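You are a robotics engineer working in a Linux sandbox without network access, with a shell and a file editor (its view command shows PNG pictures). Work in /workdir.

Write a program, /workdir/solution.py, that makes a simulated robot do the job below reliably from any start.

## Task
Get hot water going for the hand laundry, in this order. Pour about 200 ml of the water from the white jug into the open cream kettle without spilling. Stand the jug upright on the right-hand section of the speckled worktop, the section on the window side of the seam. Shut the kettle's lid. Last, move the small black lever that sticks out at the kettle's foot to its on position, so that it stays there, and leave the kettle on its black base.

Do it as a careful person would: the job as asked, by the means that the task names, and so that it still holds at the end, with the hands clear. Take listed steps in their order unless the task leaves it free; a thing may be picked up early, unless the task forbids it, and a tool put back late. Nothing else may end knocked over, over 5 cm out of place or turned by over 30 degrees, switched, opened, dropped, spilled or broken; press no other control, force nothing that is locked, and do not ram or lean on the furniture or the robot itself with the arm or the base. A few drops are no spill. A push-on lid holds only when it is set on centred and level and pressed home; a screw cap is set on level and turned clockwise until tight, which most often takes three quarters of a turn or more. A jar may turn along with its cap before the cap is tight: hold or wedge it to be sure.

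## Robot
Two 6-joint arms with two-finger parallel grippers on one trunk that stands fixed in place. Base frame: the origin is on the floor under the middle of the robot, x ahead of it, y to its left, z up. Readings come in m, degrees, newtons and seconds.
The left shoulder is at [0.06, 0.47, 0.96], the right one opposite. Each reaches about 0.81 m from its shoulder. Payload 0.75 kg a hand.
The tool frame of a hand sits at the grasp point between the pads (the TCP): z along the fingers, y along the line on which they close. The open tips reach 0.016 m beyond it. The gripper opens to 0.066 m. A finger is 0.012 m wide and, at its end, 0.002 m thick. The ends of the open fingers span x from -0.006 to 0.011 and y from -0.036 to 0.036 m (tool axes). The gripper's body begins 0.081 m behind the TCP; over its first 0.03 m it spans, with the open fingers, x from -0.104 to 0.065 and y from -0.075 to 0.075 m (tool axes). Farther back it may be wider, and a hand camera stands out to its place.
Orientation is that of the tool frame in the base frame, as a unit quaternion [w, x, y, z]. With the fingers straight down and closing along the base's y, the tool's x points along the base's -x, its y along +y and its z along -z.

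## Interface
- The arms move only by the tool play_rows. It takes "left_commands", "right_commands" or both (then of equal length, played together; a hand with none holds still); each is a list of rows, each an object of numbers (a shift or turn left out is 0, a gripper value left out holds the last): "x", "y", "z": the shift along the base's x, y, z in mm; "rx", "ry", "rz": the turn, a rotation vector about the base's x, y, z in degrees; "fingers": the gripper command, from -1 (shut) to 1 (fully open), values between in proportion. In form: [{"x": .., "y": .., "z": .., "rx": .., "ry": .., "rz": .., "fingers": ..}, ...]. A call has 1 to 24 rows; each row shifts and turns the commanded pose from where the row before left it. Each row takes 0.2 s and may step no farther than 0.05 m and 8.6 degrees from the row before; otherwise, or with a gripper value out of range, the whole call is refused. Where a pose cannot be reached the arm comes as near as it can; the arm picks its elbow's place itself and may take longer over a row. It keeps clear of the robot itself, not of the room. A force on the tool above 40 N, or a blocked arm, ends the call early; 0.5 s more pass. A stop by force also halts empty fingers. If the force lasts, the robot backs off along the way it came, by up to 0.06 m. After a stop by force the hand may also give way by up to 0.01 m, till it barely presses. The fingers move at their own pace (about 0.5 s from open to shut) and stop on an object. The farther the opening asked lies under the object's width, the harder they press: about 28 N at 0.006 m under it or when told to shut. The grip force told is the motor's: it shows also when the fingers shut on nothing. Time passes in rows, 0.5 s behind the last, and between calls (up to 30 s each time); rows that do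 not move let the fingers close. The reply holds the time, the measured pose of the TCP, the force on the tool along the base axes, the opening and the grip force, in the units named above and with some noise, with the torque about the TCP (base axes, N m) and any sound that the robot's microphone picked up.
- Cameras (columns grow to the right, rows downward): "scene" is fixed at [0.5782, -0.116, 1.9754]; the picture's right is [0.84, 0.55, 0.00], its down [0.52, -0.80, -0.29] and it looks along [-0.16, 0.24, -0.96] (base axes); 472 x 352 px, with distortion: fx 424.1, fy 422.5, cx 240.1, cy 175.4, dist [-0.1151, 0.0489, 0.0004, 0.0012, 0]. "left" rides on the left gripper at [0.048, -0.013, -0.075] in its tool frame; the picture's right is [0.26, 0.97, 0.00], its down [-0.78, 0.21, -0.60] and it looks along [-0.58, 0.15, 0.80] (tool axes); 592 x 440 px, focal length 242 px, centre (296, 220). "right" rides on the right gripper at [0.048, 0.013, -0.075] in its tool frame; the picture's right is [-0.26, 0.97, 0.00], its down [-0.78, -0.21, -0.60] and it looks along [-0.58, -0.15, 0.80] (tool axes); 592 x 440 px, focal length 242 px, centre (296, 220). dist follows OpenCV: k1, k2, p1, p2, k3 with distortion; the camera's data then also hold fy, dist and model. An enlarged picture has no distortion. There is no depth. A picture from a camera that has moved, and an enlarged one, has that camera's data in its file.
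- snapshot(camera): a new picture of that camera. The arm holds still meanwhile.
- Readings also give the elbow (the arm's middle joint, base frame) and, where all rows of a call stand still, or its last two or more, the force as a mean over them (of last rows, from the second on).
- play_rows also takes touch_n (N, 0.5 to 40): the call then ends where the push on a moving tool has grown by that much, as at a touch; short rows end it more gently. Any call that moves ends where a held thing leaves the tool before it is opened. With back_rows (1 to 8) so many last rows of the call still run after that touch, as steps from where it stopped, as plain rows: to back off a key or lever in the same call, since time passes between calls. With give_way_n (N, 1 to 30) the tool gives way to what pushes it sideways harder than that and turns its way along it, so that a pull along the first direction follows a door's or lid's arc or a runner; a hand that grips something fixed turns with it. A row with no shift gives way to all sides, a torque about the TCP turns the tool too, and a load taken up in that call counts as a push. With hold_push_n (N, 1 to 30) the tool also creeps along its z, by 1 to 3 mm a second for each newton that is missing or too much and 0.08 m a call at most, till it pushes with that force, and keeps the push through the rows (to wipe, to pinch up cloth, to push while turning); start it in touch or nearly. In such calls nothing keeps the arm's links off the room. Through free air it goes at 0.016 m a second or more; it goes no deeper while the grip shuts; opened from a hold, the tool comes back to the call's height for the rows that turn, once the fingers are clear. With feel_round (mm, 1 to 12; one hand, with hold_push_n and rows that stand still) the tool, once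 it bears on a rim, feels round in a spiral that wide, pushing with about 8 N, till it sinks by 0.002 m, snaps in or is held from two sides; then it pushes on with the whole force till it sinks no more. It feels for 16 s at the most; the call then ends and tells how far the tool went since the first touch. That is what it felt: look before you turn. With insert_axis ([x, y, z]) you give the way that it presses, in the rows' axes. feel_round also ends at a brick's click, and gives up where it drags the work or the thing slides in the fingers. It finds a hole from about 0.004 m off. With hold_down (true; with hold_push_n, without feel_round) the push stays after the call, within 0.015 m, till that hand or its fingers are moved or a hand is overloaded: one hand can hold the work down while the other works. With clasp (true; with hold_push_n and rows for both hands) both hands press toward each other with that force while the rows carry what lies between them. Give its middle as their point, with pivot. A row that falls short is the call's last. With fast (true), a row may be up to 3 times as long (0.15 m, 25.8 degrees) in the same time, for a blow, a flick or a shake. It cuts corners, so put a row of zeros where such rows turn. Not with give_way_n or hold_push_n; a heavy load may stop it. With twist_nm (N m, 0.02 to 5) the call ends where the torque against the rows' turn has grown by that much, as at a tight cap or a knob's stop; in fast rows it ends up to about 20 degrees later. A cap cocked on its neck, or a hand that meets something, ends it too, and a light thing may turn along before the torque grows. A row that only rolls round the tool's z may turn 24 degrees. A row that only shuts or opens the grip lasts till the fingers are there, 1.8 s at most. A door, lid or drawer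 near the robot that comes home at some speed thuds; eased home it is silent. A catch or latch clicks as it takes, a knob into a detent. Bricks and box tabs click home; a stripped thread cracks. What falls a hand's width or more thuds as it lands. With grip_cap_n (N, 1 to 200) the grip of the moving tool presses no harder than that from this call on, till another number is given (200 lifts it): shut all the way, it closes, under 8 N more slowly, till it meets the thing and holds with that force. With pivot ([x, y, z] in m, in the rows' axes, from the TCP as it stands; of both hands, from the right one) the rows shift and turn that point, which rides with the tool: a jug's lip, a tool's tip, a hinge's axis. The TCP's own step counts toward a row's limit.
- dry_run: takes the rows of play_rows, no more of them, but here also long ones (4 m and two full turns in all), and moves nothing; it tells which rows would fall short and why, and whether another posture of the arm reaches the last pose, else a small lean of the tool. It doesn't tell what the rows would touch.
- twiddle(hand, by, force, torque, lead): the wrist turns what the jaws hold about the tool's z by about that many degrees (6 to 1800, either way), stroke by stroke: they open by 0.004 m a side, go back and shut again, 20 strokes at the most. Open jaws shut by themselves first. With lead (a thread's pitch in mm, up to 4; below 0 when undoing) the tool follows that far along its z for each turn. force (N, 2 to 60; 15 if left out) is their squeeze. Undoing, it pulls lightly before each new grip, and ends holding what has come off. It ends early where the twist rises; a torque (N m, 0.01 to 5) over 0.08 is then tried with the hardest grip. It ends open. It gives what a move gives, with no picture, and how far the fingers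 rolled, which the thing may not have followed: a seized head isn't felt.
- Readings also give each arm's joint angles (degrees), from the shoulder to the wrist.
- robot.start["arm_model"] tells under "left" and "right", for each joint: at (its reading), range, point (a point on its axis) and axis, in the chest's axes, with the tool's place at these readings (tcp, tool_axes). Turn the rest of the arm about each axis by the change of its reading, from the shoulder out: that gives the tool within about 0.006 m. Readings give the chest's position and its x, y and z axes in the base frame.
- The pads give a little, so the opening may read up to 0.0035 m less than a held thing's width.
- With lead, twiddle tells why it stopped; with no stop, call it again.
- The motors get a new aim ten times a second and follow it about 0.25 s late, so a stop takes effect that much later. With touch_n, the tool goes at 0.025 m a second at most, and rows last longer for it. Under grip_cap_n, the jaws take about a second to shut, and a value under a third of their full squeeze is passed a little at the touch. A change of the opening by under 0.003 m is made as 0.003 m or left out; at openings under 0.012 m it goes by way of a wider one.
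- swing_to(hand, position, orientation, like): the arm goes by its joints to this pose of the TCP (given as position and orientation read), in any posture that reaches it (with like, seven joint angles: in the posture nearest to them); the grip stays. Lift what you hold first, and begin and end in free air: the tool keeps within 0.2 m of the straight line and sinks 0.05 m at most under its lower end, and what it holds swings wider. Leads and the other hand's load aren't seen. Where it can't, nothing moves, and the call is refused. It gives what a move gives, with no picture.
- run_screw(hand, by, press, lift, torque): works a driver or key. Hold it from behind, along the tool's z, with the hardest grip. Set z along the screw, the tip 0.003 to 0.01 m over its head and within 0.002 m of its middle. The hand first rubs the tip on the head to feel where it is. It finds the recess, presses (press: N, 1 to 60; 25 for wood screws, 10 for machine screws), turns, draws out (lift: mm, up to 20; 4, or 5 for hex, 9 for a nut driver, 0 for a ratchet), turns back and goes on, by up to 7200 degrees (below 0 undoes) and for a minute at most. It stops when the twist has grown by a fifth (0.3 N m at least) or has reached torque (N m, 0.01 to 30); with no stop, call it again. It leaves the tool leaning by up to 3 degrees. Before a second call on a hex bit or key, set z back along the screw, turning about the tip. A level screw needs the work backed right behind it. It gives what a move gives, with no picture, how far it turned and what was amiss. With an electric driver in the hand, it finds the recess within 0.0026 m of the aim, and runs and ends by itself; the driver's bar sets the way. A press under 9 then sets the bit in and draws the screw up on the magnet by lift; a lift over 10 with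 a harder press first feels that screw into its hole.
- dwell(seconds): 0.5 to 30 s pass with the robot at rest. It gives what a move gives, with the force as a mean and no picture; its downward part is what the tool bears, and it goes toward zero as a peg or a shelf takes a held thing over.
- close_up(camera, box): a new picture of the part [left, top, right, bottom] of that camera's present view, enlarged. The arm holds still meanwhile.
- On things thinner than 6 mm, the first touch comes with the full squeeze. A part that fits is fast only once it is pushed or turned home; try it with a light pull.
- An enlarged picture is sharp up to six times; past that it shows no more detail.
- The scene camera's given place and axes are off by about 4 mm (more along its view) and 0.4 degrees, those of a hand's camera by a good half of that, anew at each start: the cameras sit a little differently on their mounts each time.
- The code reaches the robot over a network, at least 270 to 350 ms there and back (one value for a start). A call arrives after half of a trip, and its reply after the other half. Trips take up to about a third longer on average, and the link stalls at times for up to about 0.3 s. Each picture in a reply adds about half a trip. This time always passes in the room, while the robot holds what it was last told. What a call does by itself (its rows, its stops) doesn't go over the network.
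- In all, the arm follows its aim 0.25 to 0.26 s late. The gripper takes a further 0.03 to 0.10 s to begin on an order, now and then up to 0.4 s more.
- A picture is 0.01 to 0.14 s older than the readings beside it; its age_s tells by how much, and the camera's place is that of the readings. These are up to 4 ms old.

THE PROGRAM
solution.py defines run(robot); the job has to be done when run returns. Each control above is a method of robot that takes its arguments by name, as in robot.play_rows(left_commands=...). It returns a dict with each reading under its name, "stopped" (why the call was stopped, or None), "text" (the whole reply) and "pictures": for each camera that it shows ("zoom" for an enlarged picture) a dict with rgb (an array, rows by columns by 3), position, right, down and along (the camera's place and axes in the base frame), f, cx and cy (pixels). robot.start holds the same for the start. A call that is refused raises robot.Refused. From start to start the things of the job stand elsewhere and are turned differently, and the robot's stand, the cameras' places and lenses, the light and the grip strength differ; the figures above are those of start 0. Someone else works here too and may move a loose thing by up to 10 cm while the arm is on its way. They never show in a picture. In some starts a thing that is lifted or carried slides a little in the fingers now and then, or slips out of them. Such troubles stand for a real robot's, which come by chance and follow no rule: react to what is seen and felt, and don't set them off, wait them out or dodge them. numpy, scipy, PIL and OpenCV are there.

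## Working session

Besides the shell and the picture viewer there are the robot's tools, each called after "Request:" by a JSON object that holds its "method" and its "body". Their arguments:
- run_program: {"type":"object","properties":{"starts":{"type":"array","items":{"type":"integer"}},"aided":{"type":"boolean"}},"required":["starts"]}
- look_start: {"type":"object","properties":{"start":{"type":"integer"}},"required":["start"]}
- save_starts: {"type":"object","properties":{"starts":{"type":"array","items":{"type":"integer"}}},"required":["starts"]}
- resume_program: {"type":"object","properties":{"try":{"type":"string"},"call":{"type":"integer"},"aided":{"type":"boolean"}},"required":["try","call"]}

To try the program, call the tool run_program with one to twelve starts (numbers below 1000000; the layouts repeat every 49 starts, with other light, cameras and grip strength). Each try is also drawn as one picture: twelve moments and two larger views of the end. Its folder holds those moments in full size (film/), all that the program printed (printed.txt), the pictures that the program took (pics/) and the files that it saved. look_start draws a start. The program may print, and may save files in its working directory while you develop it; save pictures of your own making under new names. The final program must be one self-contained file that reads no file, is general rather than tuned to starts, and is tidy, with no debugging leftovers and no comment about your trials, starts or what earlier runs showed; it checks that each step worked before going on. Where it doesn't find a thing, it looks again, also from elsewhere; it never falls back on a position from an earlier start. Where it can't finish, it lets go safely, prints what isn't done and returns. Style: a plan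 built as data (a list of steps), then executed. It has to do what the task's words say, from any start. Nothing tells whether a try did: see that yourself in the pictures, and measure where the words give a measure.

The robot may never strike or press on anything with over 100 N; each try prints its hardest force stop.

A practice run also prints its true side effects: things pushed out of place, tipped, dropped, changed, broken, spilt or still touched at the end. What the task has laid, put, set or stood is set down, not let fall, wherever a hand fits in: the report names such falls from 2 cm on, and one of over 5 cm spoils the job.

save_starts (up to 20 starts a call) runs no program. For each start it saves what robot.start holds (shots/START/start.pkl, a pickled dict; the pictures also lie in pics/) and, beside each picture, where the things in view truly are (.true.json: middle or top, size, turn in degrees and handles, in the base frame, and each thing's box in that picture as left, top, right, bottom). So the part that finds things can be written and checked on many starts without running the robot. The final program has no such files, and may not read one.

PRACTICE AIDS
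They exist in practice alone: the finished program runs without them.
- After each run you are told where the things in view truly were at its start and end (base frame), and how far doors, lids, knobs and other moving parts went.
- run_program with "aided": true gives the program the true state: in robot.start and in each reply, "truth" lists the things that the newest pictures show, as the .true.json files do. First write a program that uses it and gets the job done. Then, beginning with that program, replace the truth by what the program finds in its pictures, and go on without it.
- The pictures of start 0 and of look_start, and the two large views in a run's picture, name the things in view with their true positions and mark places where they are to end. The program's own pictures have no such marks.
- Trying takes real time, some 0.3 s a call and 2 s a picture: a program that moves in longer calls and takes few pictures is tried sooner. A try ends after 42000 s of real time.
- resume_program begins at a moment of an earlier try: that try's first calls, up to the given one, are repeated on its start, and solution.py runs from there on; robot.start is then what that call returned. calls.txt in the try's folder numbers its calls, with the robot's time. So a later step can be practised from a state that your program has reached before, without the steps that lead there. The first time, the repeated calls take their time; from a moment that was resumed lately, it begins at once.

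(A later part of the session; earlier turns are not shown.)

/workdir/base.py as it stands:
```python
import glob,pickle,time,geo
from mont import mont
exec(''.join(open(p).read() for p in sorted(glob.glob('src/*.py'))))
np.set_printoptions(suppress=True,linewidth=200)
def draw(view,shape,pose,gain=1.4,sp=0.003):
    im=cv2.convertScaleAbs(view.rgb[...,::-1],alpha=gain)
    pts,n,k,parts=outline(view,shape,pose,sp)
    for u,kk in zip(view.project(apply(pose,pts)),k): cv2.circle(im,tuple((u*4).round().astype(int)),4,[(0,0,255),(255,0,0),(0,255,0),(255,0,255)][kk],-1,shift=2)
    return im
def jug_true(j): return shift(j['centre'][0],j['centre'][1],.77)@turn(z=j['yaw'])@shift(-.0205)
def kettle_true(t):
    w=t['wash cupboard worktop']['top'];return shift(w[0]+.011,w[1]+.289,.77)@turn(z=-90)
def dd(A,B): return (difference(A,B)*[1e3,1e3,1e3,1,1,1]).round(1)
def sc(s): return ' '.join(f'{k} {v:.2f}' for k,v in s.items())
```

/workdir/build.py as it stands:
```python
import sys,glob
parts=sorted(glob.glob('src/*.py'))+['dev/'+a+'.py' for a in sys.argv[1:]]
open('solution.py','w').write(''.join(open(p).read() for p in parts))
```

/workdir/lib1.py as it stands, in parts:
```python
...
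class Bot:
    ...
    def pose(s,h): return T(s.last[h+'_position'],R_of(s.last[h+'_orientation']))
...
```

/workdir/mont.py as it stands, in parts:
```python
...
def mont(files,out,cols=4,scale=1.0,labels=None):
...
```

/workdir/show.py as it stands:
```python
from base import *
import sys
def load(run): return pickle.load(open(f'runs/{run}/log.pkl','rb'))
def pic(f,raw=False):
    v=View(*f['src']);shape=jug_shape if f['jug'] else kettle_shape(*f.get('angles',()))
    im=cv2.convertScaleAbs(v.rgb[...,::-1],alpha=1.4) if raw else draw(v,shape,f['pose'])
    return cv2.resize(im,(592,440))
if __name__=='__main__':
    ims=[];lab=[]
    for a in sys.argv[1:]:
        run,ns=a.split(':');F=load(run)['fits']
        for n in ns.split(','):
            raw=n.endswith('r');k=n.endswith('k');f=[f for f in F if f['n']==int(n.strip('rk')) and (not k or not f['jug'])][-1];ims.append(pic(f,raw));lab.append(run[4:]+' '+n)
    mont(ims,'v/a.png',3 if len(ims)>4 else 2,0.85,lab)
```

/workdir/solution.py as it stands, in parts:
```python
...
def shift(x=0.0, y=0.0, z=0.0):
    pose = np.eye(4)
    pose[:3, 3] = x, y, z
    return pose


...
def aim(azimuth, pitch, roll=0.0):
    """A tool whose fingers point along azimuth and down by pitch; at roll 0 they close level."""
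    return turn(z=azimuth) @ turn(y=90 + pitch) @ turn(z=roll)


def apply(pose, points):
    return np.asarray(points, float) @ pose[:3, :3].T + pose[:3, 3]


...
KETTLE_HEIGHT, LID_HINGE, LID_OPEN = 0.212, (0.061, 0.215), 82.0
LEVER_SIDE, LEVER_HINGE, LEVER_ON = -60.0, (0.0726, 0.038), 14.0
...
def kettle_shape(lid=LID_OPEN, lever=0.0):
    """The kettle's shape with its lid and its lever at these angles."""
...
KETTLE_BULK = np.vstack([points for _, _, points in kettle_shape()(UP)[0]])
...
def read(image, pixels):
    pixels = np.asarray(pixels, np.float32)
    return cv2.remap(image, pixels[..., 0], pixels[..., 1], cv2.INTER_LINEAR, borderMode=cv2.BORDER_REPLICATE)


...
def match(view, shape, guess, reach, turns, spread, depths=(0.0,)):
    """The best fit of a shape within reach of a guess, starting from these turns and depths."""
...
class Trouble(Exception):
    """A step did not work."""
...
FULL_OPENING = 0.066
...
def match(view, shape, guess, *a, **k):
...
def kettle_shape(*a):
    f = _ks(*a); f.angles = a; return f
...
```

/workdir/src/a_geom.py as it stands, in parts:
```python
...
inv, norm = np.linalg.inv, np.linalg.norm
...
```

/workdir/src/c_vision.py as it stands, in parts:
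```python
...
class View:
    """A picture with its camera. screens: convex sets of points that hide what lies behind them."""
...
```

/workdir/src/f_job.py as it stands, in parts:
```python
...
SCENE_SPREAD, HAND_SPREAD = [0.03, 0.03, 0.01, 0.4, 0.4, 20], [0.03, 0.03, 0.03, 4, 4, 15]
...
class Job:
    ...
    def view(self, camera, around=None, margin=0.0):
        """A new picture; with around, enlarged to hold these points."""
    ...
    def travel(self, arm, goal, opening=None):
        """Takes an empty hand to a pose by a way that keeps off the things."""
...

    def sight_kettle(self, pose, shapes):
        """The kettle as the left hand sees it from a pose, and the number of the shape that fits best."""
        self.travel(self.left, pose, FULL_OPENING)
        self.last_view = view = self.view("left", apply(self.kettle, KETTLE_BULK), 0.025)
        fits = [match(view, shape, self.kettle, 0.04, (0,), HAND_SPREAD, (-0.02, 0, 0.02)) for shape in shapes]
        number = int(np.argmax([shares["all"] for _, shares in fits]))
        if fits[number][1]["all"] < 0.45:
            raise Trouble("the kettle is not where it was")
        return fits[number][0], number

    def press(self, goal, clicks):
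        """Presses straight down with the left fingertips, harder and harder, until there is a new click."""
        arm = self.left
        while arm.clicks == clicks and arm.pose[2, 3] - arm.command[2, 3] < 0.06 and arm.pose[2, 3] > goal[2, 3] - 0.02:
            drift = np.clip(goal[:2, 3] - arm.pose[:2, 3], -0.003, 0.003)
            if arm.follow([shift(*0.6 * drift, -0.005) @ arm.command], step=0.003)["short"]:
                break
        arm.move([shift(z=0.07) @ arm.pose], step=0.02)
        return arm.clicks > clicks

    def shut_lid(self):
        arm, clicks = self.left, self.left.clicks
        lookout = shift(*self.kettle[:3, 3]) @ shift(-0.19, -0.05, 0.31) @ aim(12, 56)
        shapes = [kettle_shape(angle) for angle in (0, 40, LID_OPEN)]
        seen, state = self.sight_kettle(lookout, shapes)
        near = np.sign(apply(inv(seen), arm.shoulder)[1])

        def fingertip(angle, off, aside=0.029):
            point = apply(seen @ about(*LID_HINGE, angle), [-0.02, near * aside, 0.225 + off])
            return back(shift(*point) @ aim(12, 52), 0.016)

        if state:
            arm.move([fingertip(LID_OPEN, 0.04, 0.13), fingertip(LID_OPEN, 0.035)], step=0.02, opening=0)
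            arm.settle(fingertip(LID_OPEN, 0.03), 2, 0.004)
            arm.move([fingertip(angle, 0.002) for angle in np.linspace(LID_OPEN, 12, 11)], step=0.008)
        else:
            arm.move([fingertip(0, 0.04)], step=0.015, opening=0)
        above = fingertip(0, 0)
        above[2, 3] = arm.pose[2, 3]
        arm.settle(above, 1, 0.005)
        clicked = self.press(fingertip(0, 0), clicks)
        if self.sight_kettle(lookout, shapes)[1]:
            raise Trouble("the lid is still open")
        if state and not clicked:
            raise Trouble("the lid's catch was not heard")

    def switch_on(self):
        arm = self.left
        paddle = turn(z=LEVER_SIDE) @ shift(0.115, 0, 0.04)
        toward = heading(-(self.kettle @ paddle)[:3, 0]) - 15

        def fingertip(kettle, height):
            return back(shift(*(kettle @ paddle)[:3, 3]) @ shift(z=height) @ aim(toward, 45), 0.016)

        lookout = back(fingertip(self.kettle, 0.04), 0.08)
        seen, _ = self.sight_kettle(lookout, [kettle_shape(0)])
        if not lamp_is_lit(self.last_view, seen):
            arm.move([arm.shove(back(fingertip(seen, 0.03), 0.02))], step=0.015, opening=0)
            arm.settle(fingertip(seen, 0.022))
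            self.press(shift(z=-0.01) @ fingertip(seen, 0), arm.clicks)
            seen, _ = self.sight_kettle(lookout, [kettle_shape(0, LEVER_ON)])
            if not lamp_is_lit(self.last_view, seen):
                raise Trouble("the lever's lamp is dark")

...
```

```bash
cd /workdir && grep -h "kettle shut_lid" runs/011_start{0,3,7}/dev.txt | cut -c1-170 && python - <<'E'
s=open('src/f_job.py').read()
a=s.index('    def sight_kettle(');b=s.index('    def press(')
s=s[:a]+'''    def sight_kettle(self, pose, *shapes):
        """The fits of these shapes of the kettle to what the left hand sees from a pose."""
        self.travel(self.left, pose, FULL_OPENING)
        self.last_view = view = self.view("left", apply(self.kettle, KETTLE_BULK), 0.025)
        fits = [match(view, shape, self.kettle, 0.04, (0,), HAND_SPREAD, (-0.02, 0, 0.02)) for shape in shapes]
        if max(shares["all"] for _, shares in fits) < 0.45:
            raise Trouble("the kettle is not where it was")
        return fits

    def sight_lid(self):
        """The kettle as the left hand sees it, and whether its lid is down."""
        lookout = shift(*self.kettle[:3, 3]) @ shift(-0.19, -0.05, 0.31) @ aim(12, 56)
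        (shut, shares), (opened, _) = self.sight_kettle(lookout, kettle_shape(0), kettle_shape())
        return (shut, True) if shares.get("lid", 0) > 0.6 else (opened, False)

'''+s[b:]
s=s.replace('''        lookout = shift(*self.kettle[:3, 3]) @ shift(-0.19, -0.05, 0.31) @ aim(12, 56)
        shapes = [kettle_shape(angle) for angle in (0, 40, LID_OPEN)]
        seen, state = self.sight_kettle(lookout, shapes)
''','''        seen, was_down = self.sight_lid()
''').replace("        if state:\n","        if not was_down:\n").replace('''        if self.sight_kettle(lookout, shapes)[1]:
''','''        if not self.sight_lid()[1]:
''').replace("if state and not clicked","if not was_down and not clicked").replace("seen, _ = self.sight_kettle(lookout, [kettle_shape(0)])","(seen, _), = self.sight_kettle(lookout, kettle_shape(0))").replace("seen, _ = self.sight_kettle(lookout, [kettle_shape(0, LEVER_ON)])","(seen, _), = self.sight_kettle(lookout, kettle_shape(0, LEVER_ON))")
open('src/f_job.py','w').write(s)
E
python build.py log tail && python -c "import ast;ast.parse(open('solution.py').read())"
```

```text
72   match kettle shut_lid [-8.1 -2.5 -3.4  1.4  0.4  0. ] all 0.72 base 0.95 body 0.88 gauge 1.00 handle 0.56 lever 0.57 lid 0.28 mouth 0.54
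72   match kettle shut_lid [-7.5 -2.1 -4.5  1.6  0.3 -0.1] all 0.71 base 0.85 body 0.90 gauge 1.00 handle 0.63 lever 0.86 lid 0.08 mouth 0.72
72   match kettle shut_lid [-7.3 -1.8 -5.2  1.8  0.5 -0.3] all 0.77 base 0.80 body 0.86 gauge 1.00 handle 0.63 lever 0.86 lid 0.49 mouth 0.82
86   match kettle shut_lid [-8.6 -3.2 -3.   1.3  0.8 -0.2] all 0.79 base 0.94 body 0.87 gauge 0.93 handle 0.55 lever 0.57 lid 0.84 mouth 0.49
86   match kettle shut_lid [-9.4 -3.6 -0.8  1.1  0.5  0.3] all 0.68 base 0.94 body 0.87 gauge 0.92 handle 0.49 lever 0.57 lid 0.13 mouth 0.71
86   match kettle shut_lid [-9.5 -3.6 -0.5  1.1  0.5  0.4] all 0.64 base 0.93 body 0.87 gauge 0.92 handle 0.49 lever 0.57 lid 0.09 mouth 0.59
101   match kettle shut_lid [ 8.6 -9.2  3.7 -0.4 -1.6 -0. ] all 0.72 base 0.93 body 0.78 gauge 0.99 handle 0.59 lever 1.00 lid 0.20 mouth 0.68
101   match kettle shut_lid [ 8.8 -9.1  3.4 -0.4 -1.6 -0.1] all 0.70 base 0.95 body 0.76 gauge 0.99 handle 0.60 lever 1.00 lid 0.08 mouth 0.72
101   match kettle shut_lid [ 9.1 -8.8  2.5 -0.2 -1.4 -0.1] all 0.76 base 0.91 body 0.74 gauge 0.99 handle 0.63 lever 1.00 lid 0.41 mouth 0.79
113   match kettle shut_lid [ 8.5 -9.   4.1 -0.1 -2.  -0.2] all 0.78 base 0.94 body 0.82 gauge 1.00 handle 0.53 lever 1.00 lid 0.68 mouth 0.52
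113   match kettle shut_lid [ 8.6 -9.1  3.4 -0.3 -1.8 -0.2] all 0.69 base 0.94 body 0.79 gauge 1.00 handle 0.59 lever 1.00 lid 0.08 mouth 0.61
113   match kettle shut_lid [ 8.  -9.1  5.5 -0.  -2.2 -0.1] all 0.64 base 0.91 body 0.86 gauge 1.00 handle 0.38 lever 1.00 lid 0.15 mouth 0.50
102   match kettle shut_lid [14.6  6.1 -1.5  1.6 -0.2  0.5] all 0.78 base 0.86 body 0.94 gauge 1.00 handle 0.70 lever 0.94 lid 0.28 mouth 0.73
102   match kettle shut_lid [14.7  6.2 -1.7  1.7 -0.2  0.5] all 0.76 base 0.84 body 0.93 gauge 1.00 handle 0.71 lever 0.94 lid 0.14 mouth 0.87
102   match kettle shut_lid [14.8  6.3 -1.9  1.7 -0.1  0.4] all 0.80 base 0.83 body 0.93 gauge 1.00 handle 0.70 lever 0.94 lid 0.44 mouth 0.90
115   match kettle shut_lid [13.7  5.4 -0.3  1.4  0.4  0.3] all 0.85 base 0.98 body 0.96 gauge 0.93 handle 0.64 lever 0.93 lid 0.89 mouth 0.30
115   match kettle shut_lid [12.7  4.8  2.1  1.1 -0.   1.1] all 0.69 base 0.98 body 0.84 gauge 0.94 handle 0.50 lever 0.39 lid 0.17 mouth 0.73
115   match kettle shut_lid [12.5  4.8  2.8  1.1 -0.2  1.3] all 0.64 base 0.96 body 0.94 gauge 0.96 handle 0.46 lever 0.29 lid 0.13 mouth 0.56
```

Request:
{"method": "run_program", "body": {"starts": [5,0,2], "aided": true}}

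```text
start 5: the program ran to its end; ended at 124 s after 59 calls; force stops 0; side effects: spilled 102 ml or g; something was spilt; picture: runs/012_start5/film.png
truly, at the start (base frame, m): white jug middle [0.358, 0.018, 0.843], turned 91.0 degrees; kettle middle [0.57, 0.246, 0.884], turned -90.0 degrees; wash cupboard worktop top [0.559, -0.012, 0.77], turned -90.0 degrees; kettle lid middle [0.571, 0.224, 1.042], turned to 81.8 degrees (shut 0.0, open 82.0); kettle switch middle [0.473, 0.222, 0.808], turned to 0.0 degrees (shut 0.0, open 14.0)
truly, at the end (base frame, m): white jug middle [0.467, 0.083, 0.843], turned 178.0 degrees; kettle middle [0.57, 0.246, 0.884], turned -90.0 degrees; wash cupboard worktop top [0.559, -0.012, 0.77], turned -90.0 degrees; kettle lid middle [0.571, 0.224, 1.042], turned to 81.8 degrees (shut 0.0, open 82.0); kettle switch middle [0.473, 0.222, 0.808], turned to 0.0 degrees (shut 0.0, open 14.0); spray bottle trigger middle [0.727, 0.524, 0.995], turned to -0.0 degrees (shut 0.0, open 20.0); lid middle [0.75, 0.61, 0.971], turned -90.0 degrees; spray bottle middle [0.74, 0.49, 0.905], turned -70.0 degrees; kettle base middle [0.57, 0.277, 0.781], turned -90.0 degrees; mug middle [0.73, 0.41, 1.417], turned -115.0 degrees; mouthwash bottle middle [0.75, 0.61, 0.876], turned -90.0 degrees; mug middle [0.73, 0.54, 1.417], turned -130.0 degrees; bar of soap middle [0.398, 0.795, 0.824], turned -90.0 degrees
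truly, parts that move: kettle lid turns from 0 (shut) to 82 (open) degrees: 81.8 at the start, 81.8 to 81.8 on the way, 81.8 at the end; kettle switch turns from 0 (shut) to 14 (open) degrees: 0 at the start, 0 to 0 on the way, 0 at the end; wash cupboard drawer slides from 0 (shut) to 415 (open) mm: 0 at the start, 0 to 0 on the way, 0 at the end; top drawer unit drawer slides from 0 (shut) to 415 (open) mm: 0 at the start, 0 to 0 on the way, 0 at the end; spray bottle trigger turns from 0 (shut) to 20 (open) degrees: -0 at the start, -0 to -0 on the way, -0 at the end; shampoo bottle flip lid turns from 0 (shut) to 150 (open) degrees: -0 at the start, -0 to -0 on the way, -0 at the end
Could not cal: no
EXC AttributeError("'NoneType' object has no attribute 'pose'")
ml 288 288

start 0: the program ran to its end; ended at 486 s after 242 calls; force stops 0; side effects: jug tipped; spilled 21 ml or g; jug is still touched; jug was dropped, not set down; something was spilt; picture: runs/012_start0/film.png
truly, at the start (base frame, m): white jug middle [0.445, 0.015, 0.843], turned 112.0 degrees; kettle middle [0.57, 0.246, 0.884], turned -90.0 degrees; wash cupboard worktop top [0.559, -0.012, 0.77], turned -90.0 degrees; kettle lid middle [0.571, 0.224, 1.042], turned to 81.8 degrees (shut 0.0, open 82.0); kettle switch middle [0.473, 0.222, 0.808], turned to 0.0 degrees (shut 0.0, open 14.0)
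truly, at the end (base frame, m): white jug middle [0.216, 0.519, 0.792], turned 157.0 degrees; kettle middle [0.574, 0.242, 0.884], turned -85.0 degrees; wash cupboard worktop top [0.559, -0.012, 0.77], turned -90.0 degrees; kettle lid middle [0.577, 0.221, 1.042], turned to 81.8 degrees (shut 0.0, open 82.0); kettle switch middle [0.48, 0.209, 0.808], turned to 0.0 degrees (shut 0.0, open 14.0)
truly, parts that move: kettle lid turns from 0 (shut) to 82 (open) degrees: 81.8 at the start, 81.8 to 82 on the way, 81.8 at the end; kettle switch turns from 0 (shut) to 14 (open) degrees: 0 at the start, 0 to 0 on the way, 0 at the end; wash cupboard drawer slides from 0 (shut) to 415 (open) mm: 0 at the start, 0 to 0 on the way, 0 at the end; shower gel bottle flip lid turns from 0 (shut) to 150 (open) degrees: -0 at the start, -0 to -0 on the way, -0 at the end; top drawer unit drawer slides from 0 (shut) to 415 (open) mm: 0 at the start, 0 to 0 on the way, 0 at the end; spray bottle trigger turns from 0 (shut) to 20 (open) degrees: -0 at the start, -0 to -0 on the way, -0 at the end
Could not stand the jug on the right-hand section: the left arm was stopped (out of reach)
Could not get clear: the left arm was stopped (out of reach)
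Could not find the jug: the jug is not seen standing on the worktop
Could not find the jug: the jug is not seen standing on the worktop
Could not find the jug: the jug is not seen standing on the worktop
Could not find the jug: the jug is not seen standing on the worktop
Not done: find the jug; choose a clear place on the right-hand section; bring the jug's handle round to the left hand; read the water level in the jug; take the jug by its handle; cal; stand the jug on the right-hand section; lv; shut the lid; switch the kettle on; take the hands away
ml 250 250

start 2: the program ran to its end; ended at 373 s after 177 calls; force stops 0; side effects: spilled 7 ml or g; something was spilt; picture: runs/012_start2/film.png
truly, at the start (base frame, m): white jug middle [0.36, 0.006, 0.843], turned 69.0 degrees; kettle middle [0.57, 0.196, 0.884], turned -90.0 degrees; wash cupboard worktop top [0.559, -0.062, 0.77], turned -90.0 degrees; kettle lid middle [0.571, 0.174, 1.042], turned to 81.8 degrees (shut 0.0, open 82.0); kettle switch middle [0.473, 0.172, 0.808], turned to 0.0 degrees (shut 0.0, open 14.0)
truly, at the end (base frame, m): white jug middle [0.413, -0.059, 0.843], turned 106.0 degrees; kettle middle [0.57, 0.196, 0.884], turned -90.0 degrees; wash cupboard worktop top [0.559, -0.062, 0.77], turned -90.0 degrees; kettle lid middle [0.571, 0.174, 1.042], turned to 81.8 degrees (shut 0.0, open 82.0); kettle switch middle [0.473, 0.172, 0.808], turned to 0.0 degrees (shut 0.0, open 14.0); bar of soap middle [0.398, 0.745, 0.824], turned -90.0 degrees
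truly, parts that move: kettle lid turns from 0 (shut) to 82 (open) degrees: 81.8 at the start, 81.8 to 81.8 on the way, 81.8 at the end; kettle switch turns from 0 (shut) to 14 (open) degrees: 0 at the start, 0 to 0 on the way, 0 at the end; wash cupboard drawer slides from 0 (shut) to 415 (open) mm: 0 at the start, 0 to 0 on the way, 0 at the end; shower gel bottle flip lid turns from 0 (shut) to 150 (open) degrees: -0 at the start, -0 to -0 on the way, -0 at the end; spray bottle trigger turns from 0 (shut) to 20 (open) degrees: -0 at the start, -0 to -0 on the way, -0 at the end
Could not lv: the water in the jug is not seen
Could not lv: the water in the jug is not seen
Could not lv: the water in the jug is not seen
Could not lv: the water in the jug is not seen
Not done: lv; shut the lid; switch the kettle on; take the hands away
ml 296 296
```

```bash
cd /workdir; awk '$1>=22' runs/012_start5/dev.txt | cut -c1-220
```

```text
22       . ['settle', 'close_in'] 2 l p [367.  79. 874.] lag [-4.1  5.5  0.6  0.3 -0.2 -0.4] F [-5. 10.  6.] w 0.0399
23       . ['settle', 'close_in'] 1 l p [369.  80. 873.] lag [-4.2  5.4  0.3  0.2 -0.  -0.1] F [-5.  8.  6.] w 0.0399
24       . ['grip', 'seize'] 1 l p [369.  79. 873.] lag [-3.7  3.8  0.7  0.1 -0.2 -0.5] F [-4.  8.  4.] w 0.0061
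25 seized l p [369.  79. 873.] lag [-3.7  3.8  0.7  0.1 -0.2 -0.5] F [-4.  8.  4.] w 0.0061 ([0.358, 0.019, 0.843], 91.0, 0, [0.77, 0.915])
27       . ['take_jug'] 6 l p [368.  83. 902.] lag [ -4.9   7.7 -26.2   4.    0.9  -0.8] F [ -1.   2. -16.] w 0.0061
29       . ['carry', 'cal_pour'] 24 l p [ 396.  415. 1102.] lag [-39.2 -32.1 -11.1 -10.6  -6.2  -7.2] F [ -9.   6. -11.] w 0.0061
30       . ['carry', 'cal_pour'] 4 l p [ 432.  446. 1106.] lag [-3.8 -1.2 -6.9 -1.   0.7 -0.8] F [-11.   6.  -9.] w 0.0061
32       . ['travel', 'cal_pour'] 24 r p [ 321.   68. 1068.] lag [ 17.9 -27.6  -2.4  -2.4   0.8  -2.6] F [ -6. -18.  -5.] w 0.0659
33       . ['travel', 'cal_pour'] 1 r p [ 303.   88. 1064.] lag [-0.1 -6.6 -5.9 -0.9  0.5 -0.2] F [ -5. -17.  -4.] w 0.0659
34   match kettle new [  5.4  -6.3 -13.6   0.3   0.7  -1.3] all 0.69 base 0.47 body 0.79 gauge 0.99 handle 0.52 lever 0.50 lid 0.76 mouth 0.72
34   match jug new [  3.8  -6.2 -33.2   7.2  -5.7  16.7] all 0.24 body 0.32 handle 0.14 rim 0.24
35   match kettle new [ 1.5  2.4 -4.7  0.2 -0.2 -0.1] all 0.89 base 0.99 body 0.95 handle 0.73 lever 0.97 lid 0.84 mouth 0.95
35   match jug new [  9.  -35.1 -11.1   6.4  -9.   11.7] all 0.19 body 0.19 handle 0.27 rim 0.13
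35 watch False est [0.453 0.408 1.043] 128 39.7 true ([0.411, 0.478, 1.038], -125.0, 69, [0.919, 1.157]) l p [ 432.  446. 1106.] lag [-3.8 -1.2 -6.9 -1.   0.7 -0.8] F [-11.   6.  -9.] w 0.0061
36   match kettle new [  5.5  -6.7 -14.    0.2   0.8  -1.5] all 0.67 base 0.46 body 0.78 gauge 0.99 handle 0.51 lever 0.50 lid 0.72 mouth 0.66
36   match jug new [-15.2 -15.1 -26.    9.1  -4.3   9.3] all 0.34 body 0.32 handle 0.39
37   match kettle new [ 1.4  2.2 -4.4  0.2 -0.2 -0. ] all 0.89 base 0.98 body 0.97 handle 0.74 lever 0.97 lid 0.83 mouth 0.94
37   match jug new [  5.8 -21.9 -26.   -1.5   0.2  -3. ] all 0.26 body 0.28 handle 0.36 rim 0.15
37 watch False est [0.445 0.408 1.041] 126 47.1 true ([0.411, 0.478, 1.038], -125.0, 69, [0.919, 1.157]) l p [ 432.  446. 1106.] lag [-3.8 -1.2 -6.9 -1.   0.7 -0.8] F [-11.   6.  -9.] w 0.0061
38 PRINT Could not cal: no
39       . ['carry', 'tip_back'] 10 l p [ 437.  446. 1103.] lag [ 1.7 -1.8 -9.6 -0.2  1.7 -0.5] F [13. -9. -1.] w 0.0061
41       . ['travel', 'park'] 24 r p [ 334. -449. 1154.] lag [33.9 21.3 -6.4 -1.1 -2.9  3. ] F [13.  3.  9.] w 0.0659
42       . ['travel', 'park'] 1 r p [ 305. -468. 1160.] lag [5.1 1.8 0.  0.  0.5 0.2] F [13.  1.  9.] w 0.0659
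43       . ['carry', 'bring_back'] 24 l p [392. 105. 928.] lag [-11.4  21.6   4.1   0.5  -0.4  -0.4] F [-6. 11.  6.] w 0.0061
44       . ['carry', 'bring_back'] 1 l p [400.  89. 923.] lag [-3.7  6.1 -0.2  0.6 -0.3 -0.6] F [-6. 12.  6.] w 0.0061
46       . ['set_down', 'bring_back'] 3 l p [404.  80. 892.] lag [-3.4  3.1  0.4  0.8 -0.3 -0.7] F [-4. 12.  8.] w 0.0061
47       . ['set_down', 'bring_back'] 2 l p [404.  80. 886.] lag [-3.1  3.2 -0.9  0.7 -0.2 -0.5] F [-5. 12.  8.] w 0.0059
48       . ['set_down', 'bring_back'] 2 l p [404.  80. 883.] lag [-3.4  3.3  1.1  0.6 -0.3 -0.5] F [-4. 11. 10.] w 0.0059
49       . ['set_down', 'bring_back'] 2 l p [404.  80. 882.] lag [-3.3  2.8  5.7  0.6 -0.8 -0.6] F [-6. 11. 13.] w 0.0059
50       . ['set_down', 'bring_back'] 2 l p [404.  79. 882.] lag [-2.7  2.  10.8  0.5 -1.3 -0.7] F [-6.  9. 15.] w 0.0059
51       . ['grip', 'let_go'] 1 l p [404.  82. 872.] lag [-2.7  5.   0.   1.1 -0.6 -0.2] F [-6. 12.  7.] w 0.0399
52       . ['let_go', 'set_down'] 3 l p [383.  85. 871.] lag [ -1.    5.6 -16.7   2.3   0.5  -0.3] F [  5. -12. -11.] w 0.0399
53       . ['let_go', 'set_down'] 4 l p [313.  82. 878.] lag [ -1.3   2.4 -14.2   2.4  -0.1  -0.6] F [  3. -13. -11.] w 0.0399
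54 let go ([0.467, 0.083, 0.843], 178.0, 0, [0.77, 0.915])
55       . ['travel', 'park'] 24 l p [ 373.  415. 1103.] lag [ 73.2 -54.7 -56.7  31.8  -3.   22.9] F [  1.   0. -10.] w 0.0399
56       . ['travel', 'park'] 12 l p [ 302.  474. 1159.] lag [ 2.4  3.6 -0.6 -0.5  0.9 -0.1] F [12. -1. 11.] w 0.0399
57       . ['carry', 'cal_pour'] 24 l p [359. 200. 957.] lag [ -76.2 -246.9 -155.8  -32.2  -19.4  -19.2] F [  2. -11. -10.] w 0.0399
58       . ['carry', 'cal_pour'] 20 l p [ 431.  449. 1112.] lag [-4.4  1.5 -1.2  0.   0.2 -1. ] F [-9.  6. -4.] w 0.0399
59 Traceback (most recent call last):
  File "solution.py", line 1182, in run
    try: _run(Spy(robot))
         ~~~~^^^^^^^^^^^^
  File "solution.py", line 1084, in run
    step.act(job)
    ~~~~~~~~^^^^^
  File "solution.py", line 1200, in cal_pour
    self.carry(self.way_round() + [self.pouring_pose(40)], step=0.018, angle=4)
    ~~~~~~~~~~^^^^^^^^^^^^^^^^^^^^^^^^^^^^^^^^^^^^^^^^^^^^^^^^^^^^^^^^^^^^^^^^^
  File "solution.py", line 901, in carry
    self.check_grip()
    ~~~~~~~~~~~~~~~^^
  File "solution.py", line 1191, in cg
    v = s.view('left'); D['extra'].append(('held', D['n'], v.src, s.holder.pose, s.hold)); _cg(s)
                                                                  ^^^^^^^^^^^^^
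AttributeError: 'NoneType' object has no attribute 'pose'
```

```bash
cd /workdir && for s in 0 2; do echo == $s; grep -E 'watch|TEXT|PRINT|let go|level' runs/012_start$s/dev.txt | grep -v read_level | head -24 | cut -c1-230; done
```

```text
== 0
9   level 36.5 250
12   level 36.5 250
33 watch True est [0.448 0.417 1.044] 126 45.5 true ([0.451, 0.417, 1.042], 127.0, 45, [0.932, 1.152]) l p [ 442.  448. 1110.] lag [-4.  -0.4 -4.7 -0.2  1.1 -1. ] F [-12.   7. -11.] w 0.0067
40 watch True est [0.493 0.411 1.052] 130 55.1 true ([0.488, 0.399, 1.049], 132.0, 55, [0.941, 1.158]) l p [ 484.  418. 1123.] lag [-4.1  1.4 -6.7 -0.4  1.3 -0.9] F [-13.  10. -11.] w 0.0067
48 watch True est [0.494 0.39  1.061] 131 64.2 true ([0.488, 0.377, 1.059], 132.0, 64, [0.954, 1.164]) l p [ 491.  387. 1134.] lag [-3.1  0.3 -5.5 -0.6  1.4 -0.7] F [-14.  11. -11.] w 0.007
55 watch True est [0.499 0.39  1.063] 92 66.5 true ([0.489, 0.374, 1.062], 131.0, 66, [0.959, 1.165]) l p [ 495.  382. 1137.] lag [-3.2  0.7 -6.2 -0.8  1.2 -0.4] F [-13.  12. -11.] w 0.0068
64 watch True est [0.504 0.385 1.063] 92 69.9 true ([0.491, 0.367, 1.06], 172.0, 70, [0.946, 1.174]) l p [ 484.  357. 1135.] lag [-1.7 -0.6 -7.3 -0.5  1.5 -0.9] F [-12.  14.  -6.] w 0.0068
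73 watch True est [0.496 0.375 1.065] 98 71.4 true ([0.482, 0.359, 1.06], -169.0, 72, [0.943, 1.176]) l p [ 469.  338. 1133.] lag [-1.8 -1.5 -7.3 -0.5  1.8 -0.7] F [-12.  13.  -3.] w 0.0066
81 watch True est [0.492 0.375 1.062] 141 73.8 true ([0.479, 0.353, 1.058], -167.0, 74, [0.944, 1.173]) l p [ 468.  330. 1133.] lag [-2.  -2.  -6.2 -0.3  1.6 -1. ] F [-11.  10.  -2.] w 0.0062
88 watch True est [0.506 0.378 1.066] 87 77.8 true ([0.491, 0.355, 1.063], -164.0, 78, [0.953, 1.174]) l p [ 485.  332. 1138.] lag [  0.8  -4.4 -17.9   0.9   2.5  -0.7] F [-6.  4. -9.] w 0.0062
96 watch True est [0.481 0.379 1.088] 107 75.9 true ([0.49, 0.354, 1.084], -157.0, 76, [0.97, 1.199]) l p [ 475.  322. 1155.] lag [-0.2 -3.  -6.3 -0.3  1.5 -0.8] F [-14.  12.  -2.] w 0.0061
104 watch True est [0.481 0.388 1.059] 87 81.0 true ([0.516, 0.349, 1.077], -148.0, 81, [0.966, 1.187]) l p [ 502.  309. 1143.] lag [-0.9 -1.9 -6.3 -0.4  1.2 -0.8] F [-13.  11.   0.] w 0.0061
113 watch False est [0.51  0.367 1.097] 136 86.7 true ([0.546, 0.326, 1.11], -139.0, 86, [1.006, 1.213]) l p [ 531.  275. 1167.] lag [-2.7 -1.2 -1.5 -0.4  0.7 -0.6] F [-16.  11.   3.] w 0.006
115 watch False est [0.505 0.351 1.082] 136 75.8 true ([0.546, 0.326, 1.109], -139.0, 86, [1.006, 1.213]) l p [ 531.  275. 1167.] lag [-2.7 -1.2 -1.5 -0.4  0.7 -0.6] F [-16.  11.   3.] w 0.006
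121    TEXT None ['left hand out of reach, approached as far as the arm can: row 4 (row 4: joint 5 at its end (1 is at the shoulder); short by 0.01 m and 2.0 degrees)']
124    TEXT None ['left hand out of reach, approached as far as the arm can: row 2 (row 2: joint 5 at its end (1 is at the shoulder); short by 0.012 m and 1.0 degrees)']
124 PRINT Could not stand the jug on the right-hand section: the left arm was stopped (out of reach)
125    TEXT None ['left hand out of reach, approached as far as the arm can: row 1 (row 1: joint 5 at its end (1 is at the shoulder); short by 0.009 m and 1.0 degrees)']
147 let go ([0.372, 0.525, 1.064], -149.0, 55, [0.95, 1.178])
148    TEXT None ['left hand out of reach, approached as far as the arm can: row 24 (row 24: joint 5 at its end (1 is at the shoulder); short by 0.004 m and 2.0 degrees)', 'heard: thud']
149    TEXT None ['left hand out of reach, approached as far as the arm can: row 1 (row 1: joint 5 at its end (1 is at the shoulder); short by 0.014 m and 7.0 degrees)']
149 PRINT Could not get clear: the left arm was stopped (out of reach)
173 PRINT Could not find the jug: the jug is not seen standing on the worktop
196 PRINT Could not find the jug: the jug is not seen standing on the worktop
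== 2
30 let go ([0.418, -0.04, 0.843], 104.0, 0, [0.77, 0.915])
35   level 41.2 288
38   level 43.3 304
59 watch True est [0.459 0.347 1.04 ] 108 45.4 true ([0.45, 0.349, 1.039], 128.0, 45, [0.928, 1.15]) l p [ 445.  384. 1109.] lag [-4.8 -0.4 -4.1  0.1  1.5 -1.3] F [-10.   9. -10.] w 0.0062
66 watch True est [0.484 0.339 1.054] 139 56.0 true ([0.476, 0.337, 1.05], 154.0, 56, [0.934, 1.165]) l p [ 466.  349. 1126.] lag [-2.1  0.7 -6.9 -0.4  2.  -0.6] F [-10.  12.  -8.] w 0.006
74 watch True est [0.495 0.327 1.063] 128 63.5 true ([0.488, 0.326, 1.061], 150.0, 64, [0.948, 1.173]) l p [ 487.  334. 1138.] lag [-0.9  0.2 -4.6 -0.6  1.6 -0.8] F [-11.  12.  -9.] w 0.006
81 watch True est [0.499 0.329 1.067] 148 66.9 true ([0.489, 0.326, 1.064], 154.0, 67, [0.954, 1.175]) l p [ 490.  330. 1141.] lag [-0.8  0.5 -3.4 -0.7  1.8 -0.9] F [-10.  12.  -8.] w 0.006
89 watch True est [0.499 0.323 1.07 ] 138 70.0 true ([0.49, 0.32, 1.067], 139.0, 70, [0.964, 1.17]) l p [ 500.  326. 1143.] lag [-0.8  0.1 -3.2 -0.6  1.6 -1.2] F [-12.  13.  -8.] w 0.006
96 watch True est [0.502 0.32  1.073] 129 71.3 true ([0.493, 0.318, 1.071], 132.0, 72, [0.971, 1.17]) l p [ 506.  325. 1146.] lag [ 0.1  0.7 -1.9 -0.7  1.1 -1. ] F [-13.  12.  -9.] w 0.006
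103 watch True est [0.501 0.32  1.075] 127 73.7 true ([0.492, 0.318, 1.072], 134.0, 74, [0.974, 1.17]) l p [ 508.  320. 1147.] lag [ 0.3  0.8 -2.2 -0.9  1.6 -0.8] F [-12.  13.  -8.] w 0.006
110 watch True est [0.504 0.318 1.078] 132 76.2 true ([0.494, 0.316, 1.075], 140.0, 77, [0.978, 1.172]) l p [ 510.  315. 1149.] lag [ 0.   1.2 -2.3 -0.5  1.5 -0.8] F [-13.  13.  -8.] w 0.006
117 watch True est [0.506 0.316 1.081] 142 78.6 true ([0.497, 0.312, 1.079], 140.0, 78, [0.983, 1.174]) l p [ 515.  310. 1152.] lag [ 1.1  1.  -1.2 -0.6  1.3 -0.4] F [-13.  14.  -9.] w 0.006
124 watch True est [0.507 0.311 1.085] 126 80.4 true ([0.499, 0.308, 1.082], 129.0, 81, [0.991, 1.173]) l p [ 520.  306. 1154.] lag [ 0.5  0.9 -1.8 -0.7  1.1 -0.6] F [-15.  15.  -9.] w 0.0058
131 watch True est [0.513 0.308 1.094] 152 87.8 true ([0.504, 0.305, 1.092], 150.0, 88, [1.008, 1.176]) l p [ 530.  294. 1162.] lag [ 0.5  1.5 -0.9 -0.7  1.3 -0.8] F [-16.  16. -10.] w 0.0058
149 let go ([0.413, -0.059, 0.843], 106.0, 0, [0.77, 0.915])
155   level None None
158   level None None
159 PRINT Could not lv: the water in the jug is not seen
161   level None None
164   level None None
165 PRINT Could not lv: the water in the jug is not seen
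167   level None None
170   level None None
171 PRINT Could not lv: the water in the jug is not seen
```

View /workdir/runs/012_start5/film.png

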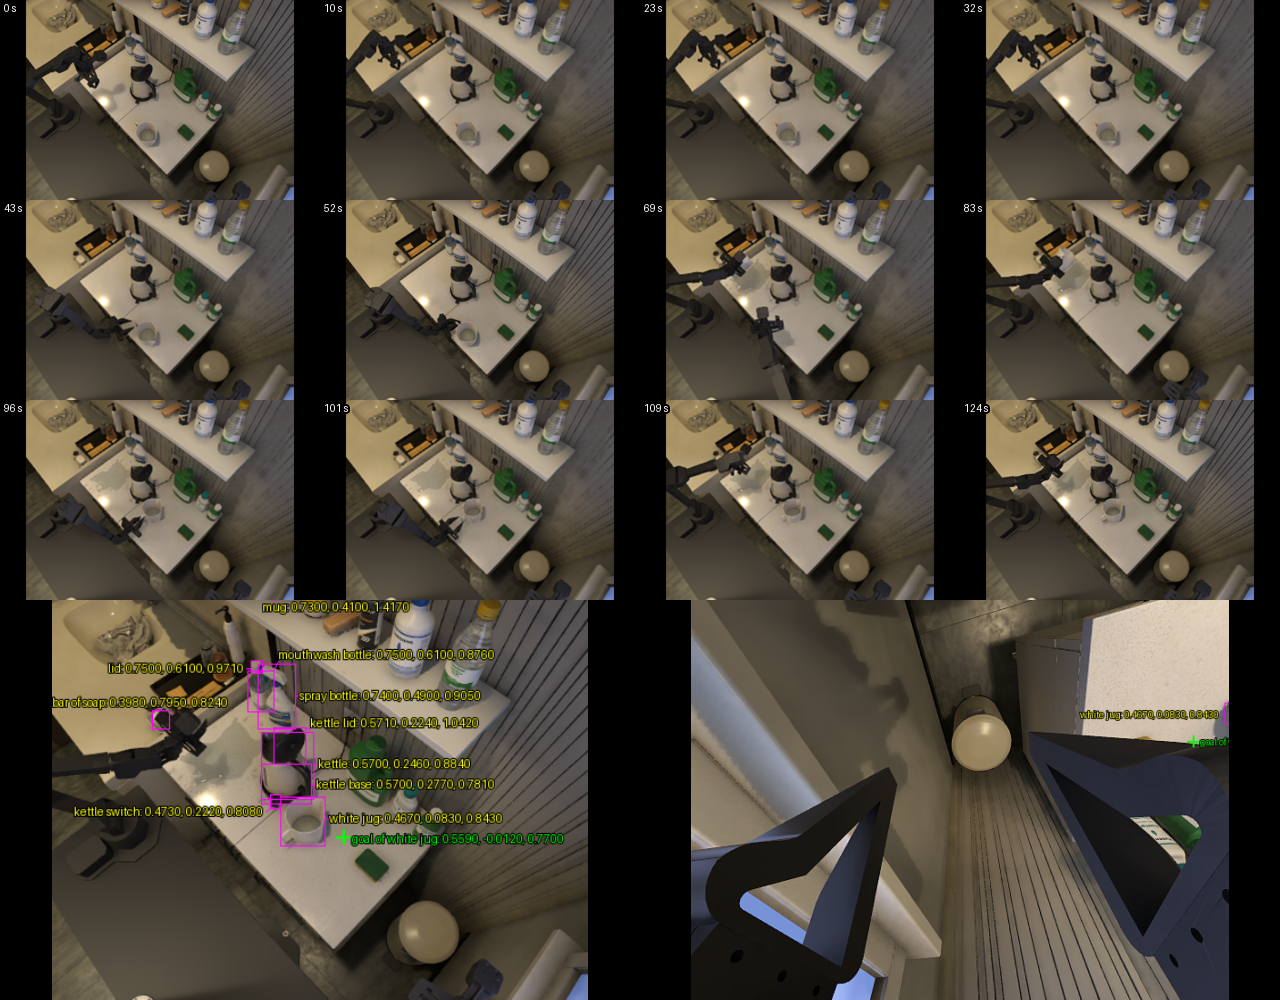

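```bash
cd /workdir && cat > held.py <<'E'
from show import *
import sys
ims=[];lab=[]
for a in sys.argv[1:]:
    run,idx=a.split(':');X=[e for e in load(run)['extra'] if e[0] in('held','seize')]
    for i in map(int,idx.split(',')):
        kind,n,src,P,hold=X[i][:5];v=View(*src)
        ims.append(draw(v,jug_shape,P@inv(hold)));lab.append(f'{run[4:]} {kind} {n}')
mont(ims,'v/a.png',3,0.85,lab)
E
python held.py 012_start5:0,1,2 012_start0:0,2,5 012_start2:1,3,5
```

```text
(no output)
```

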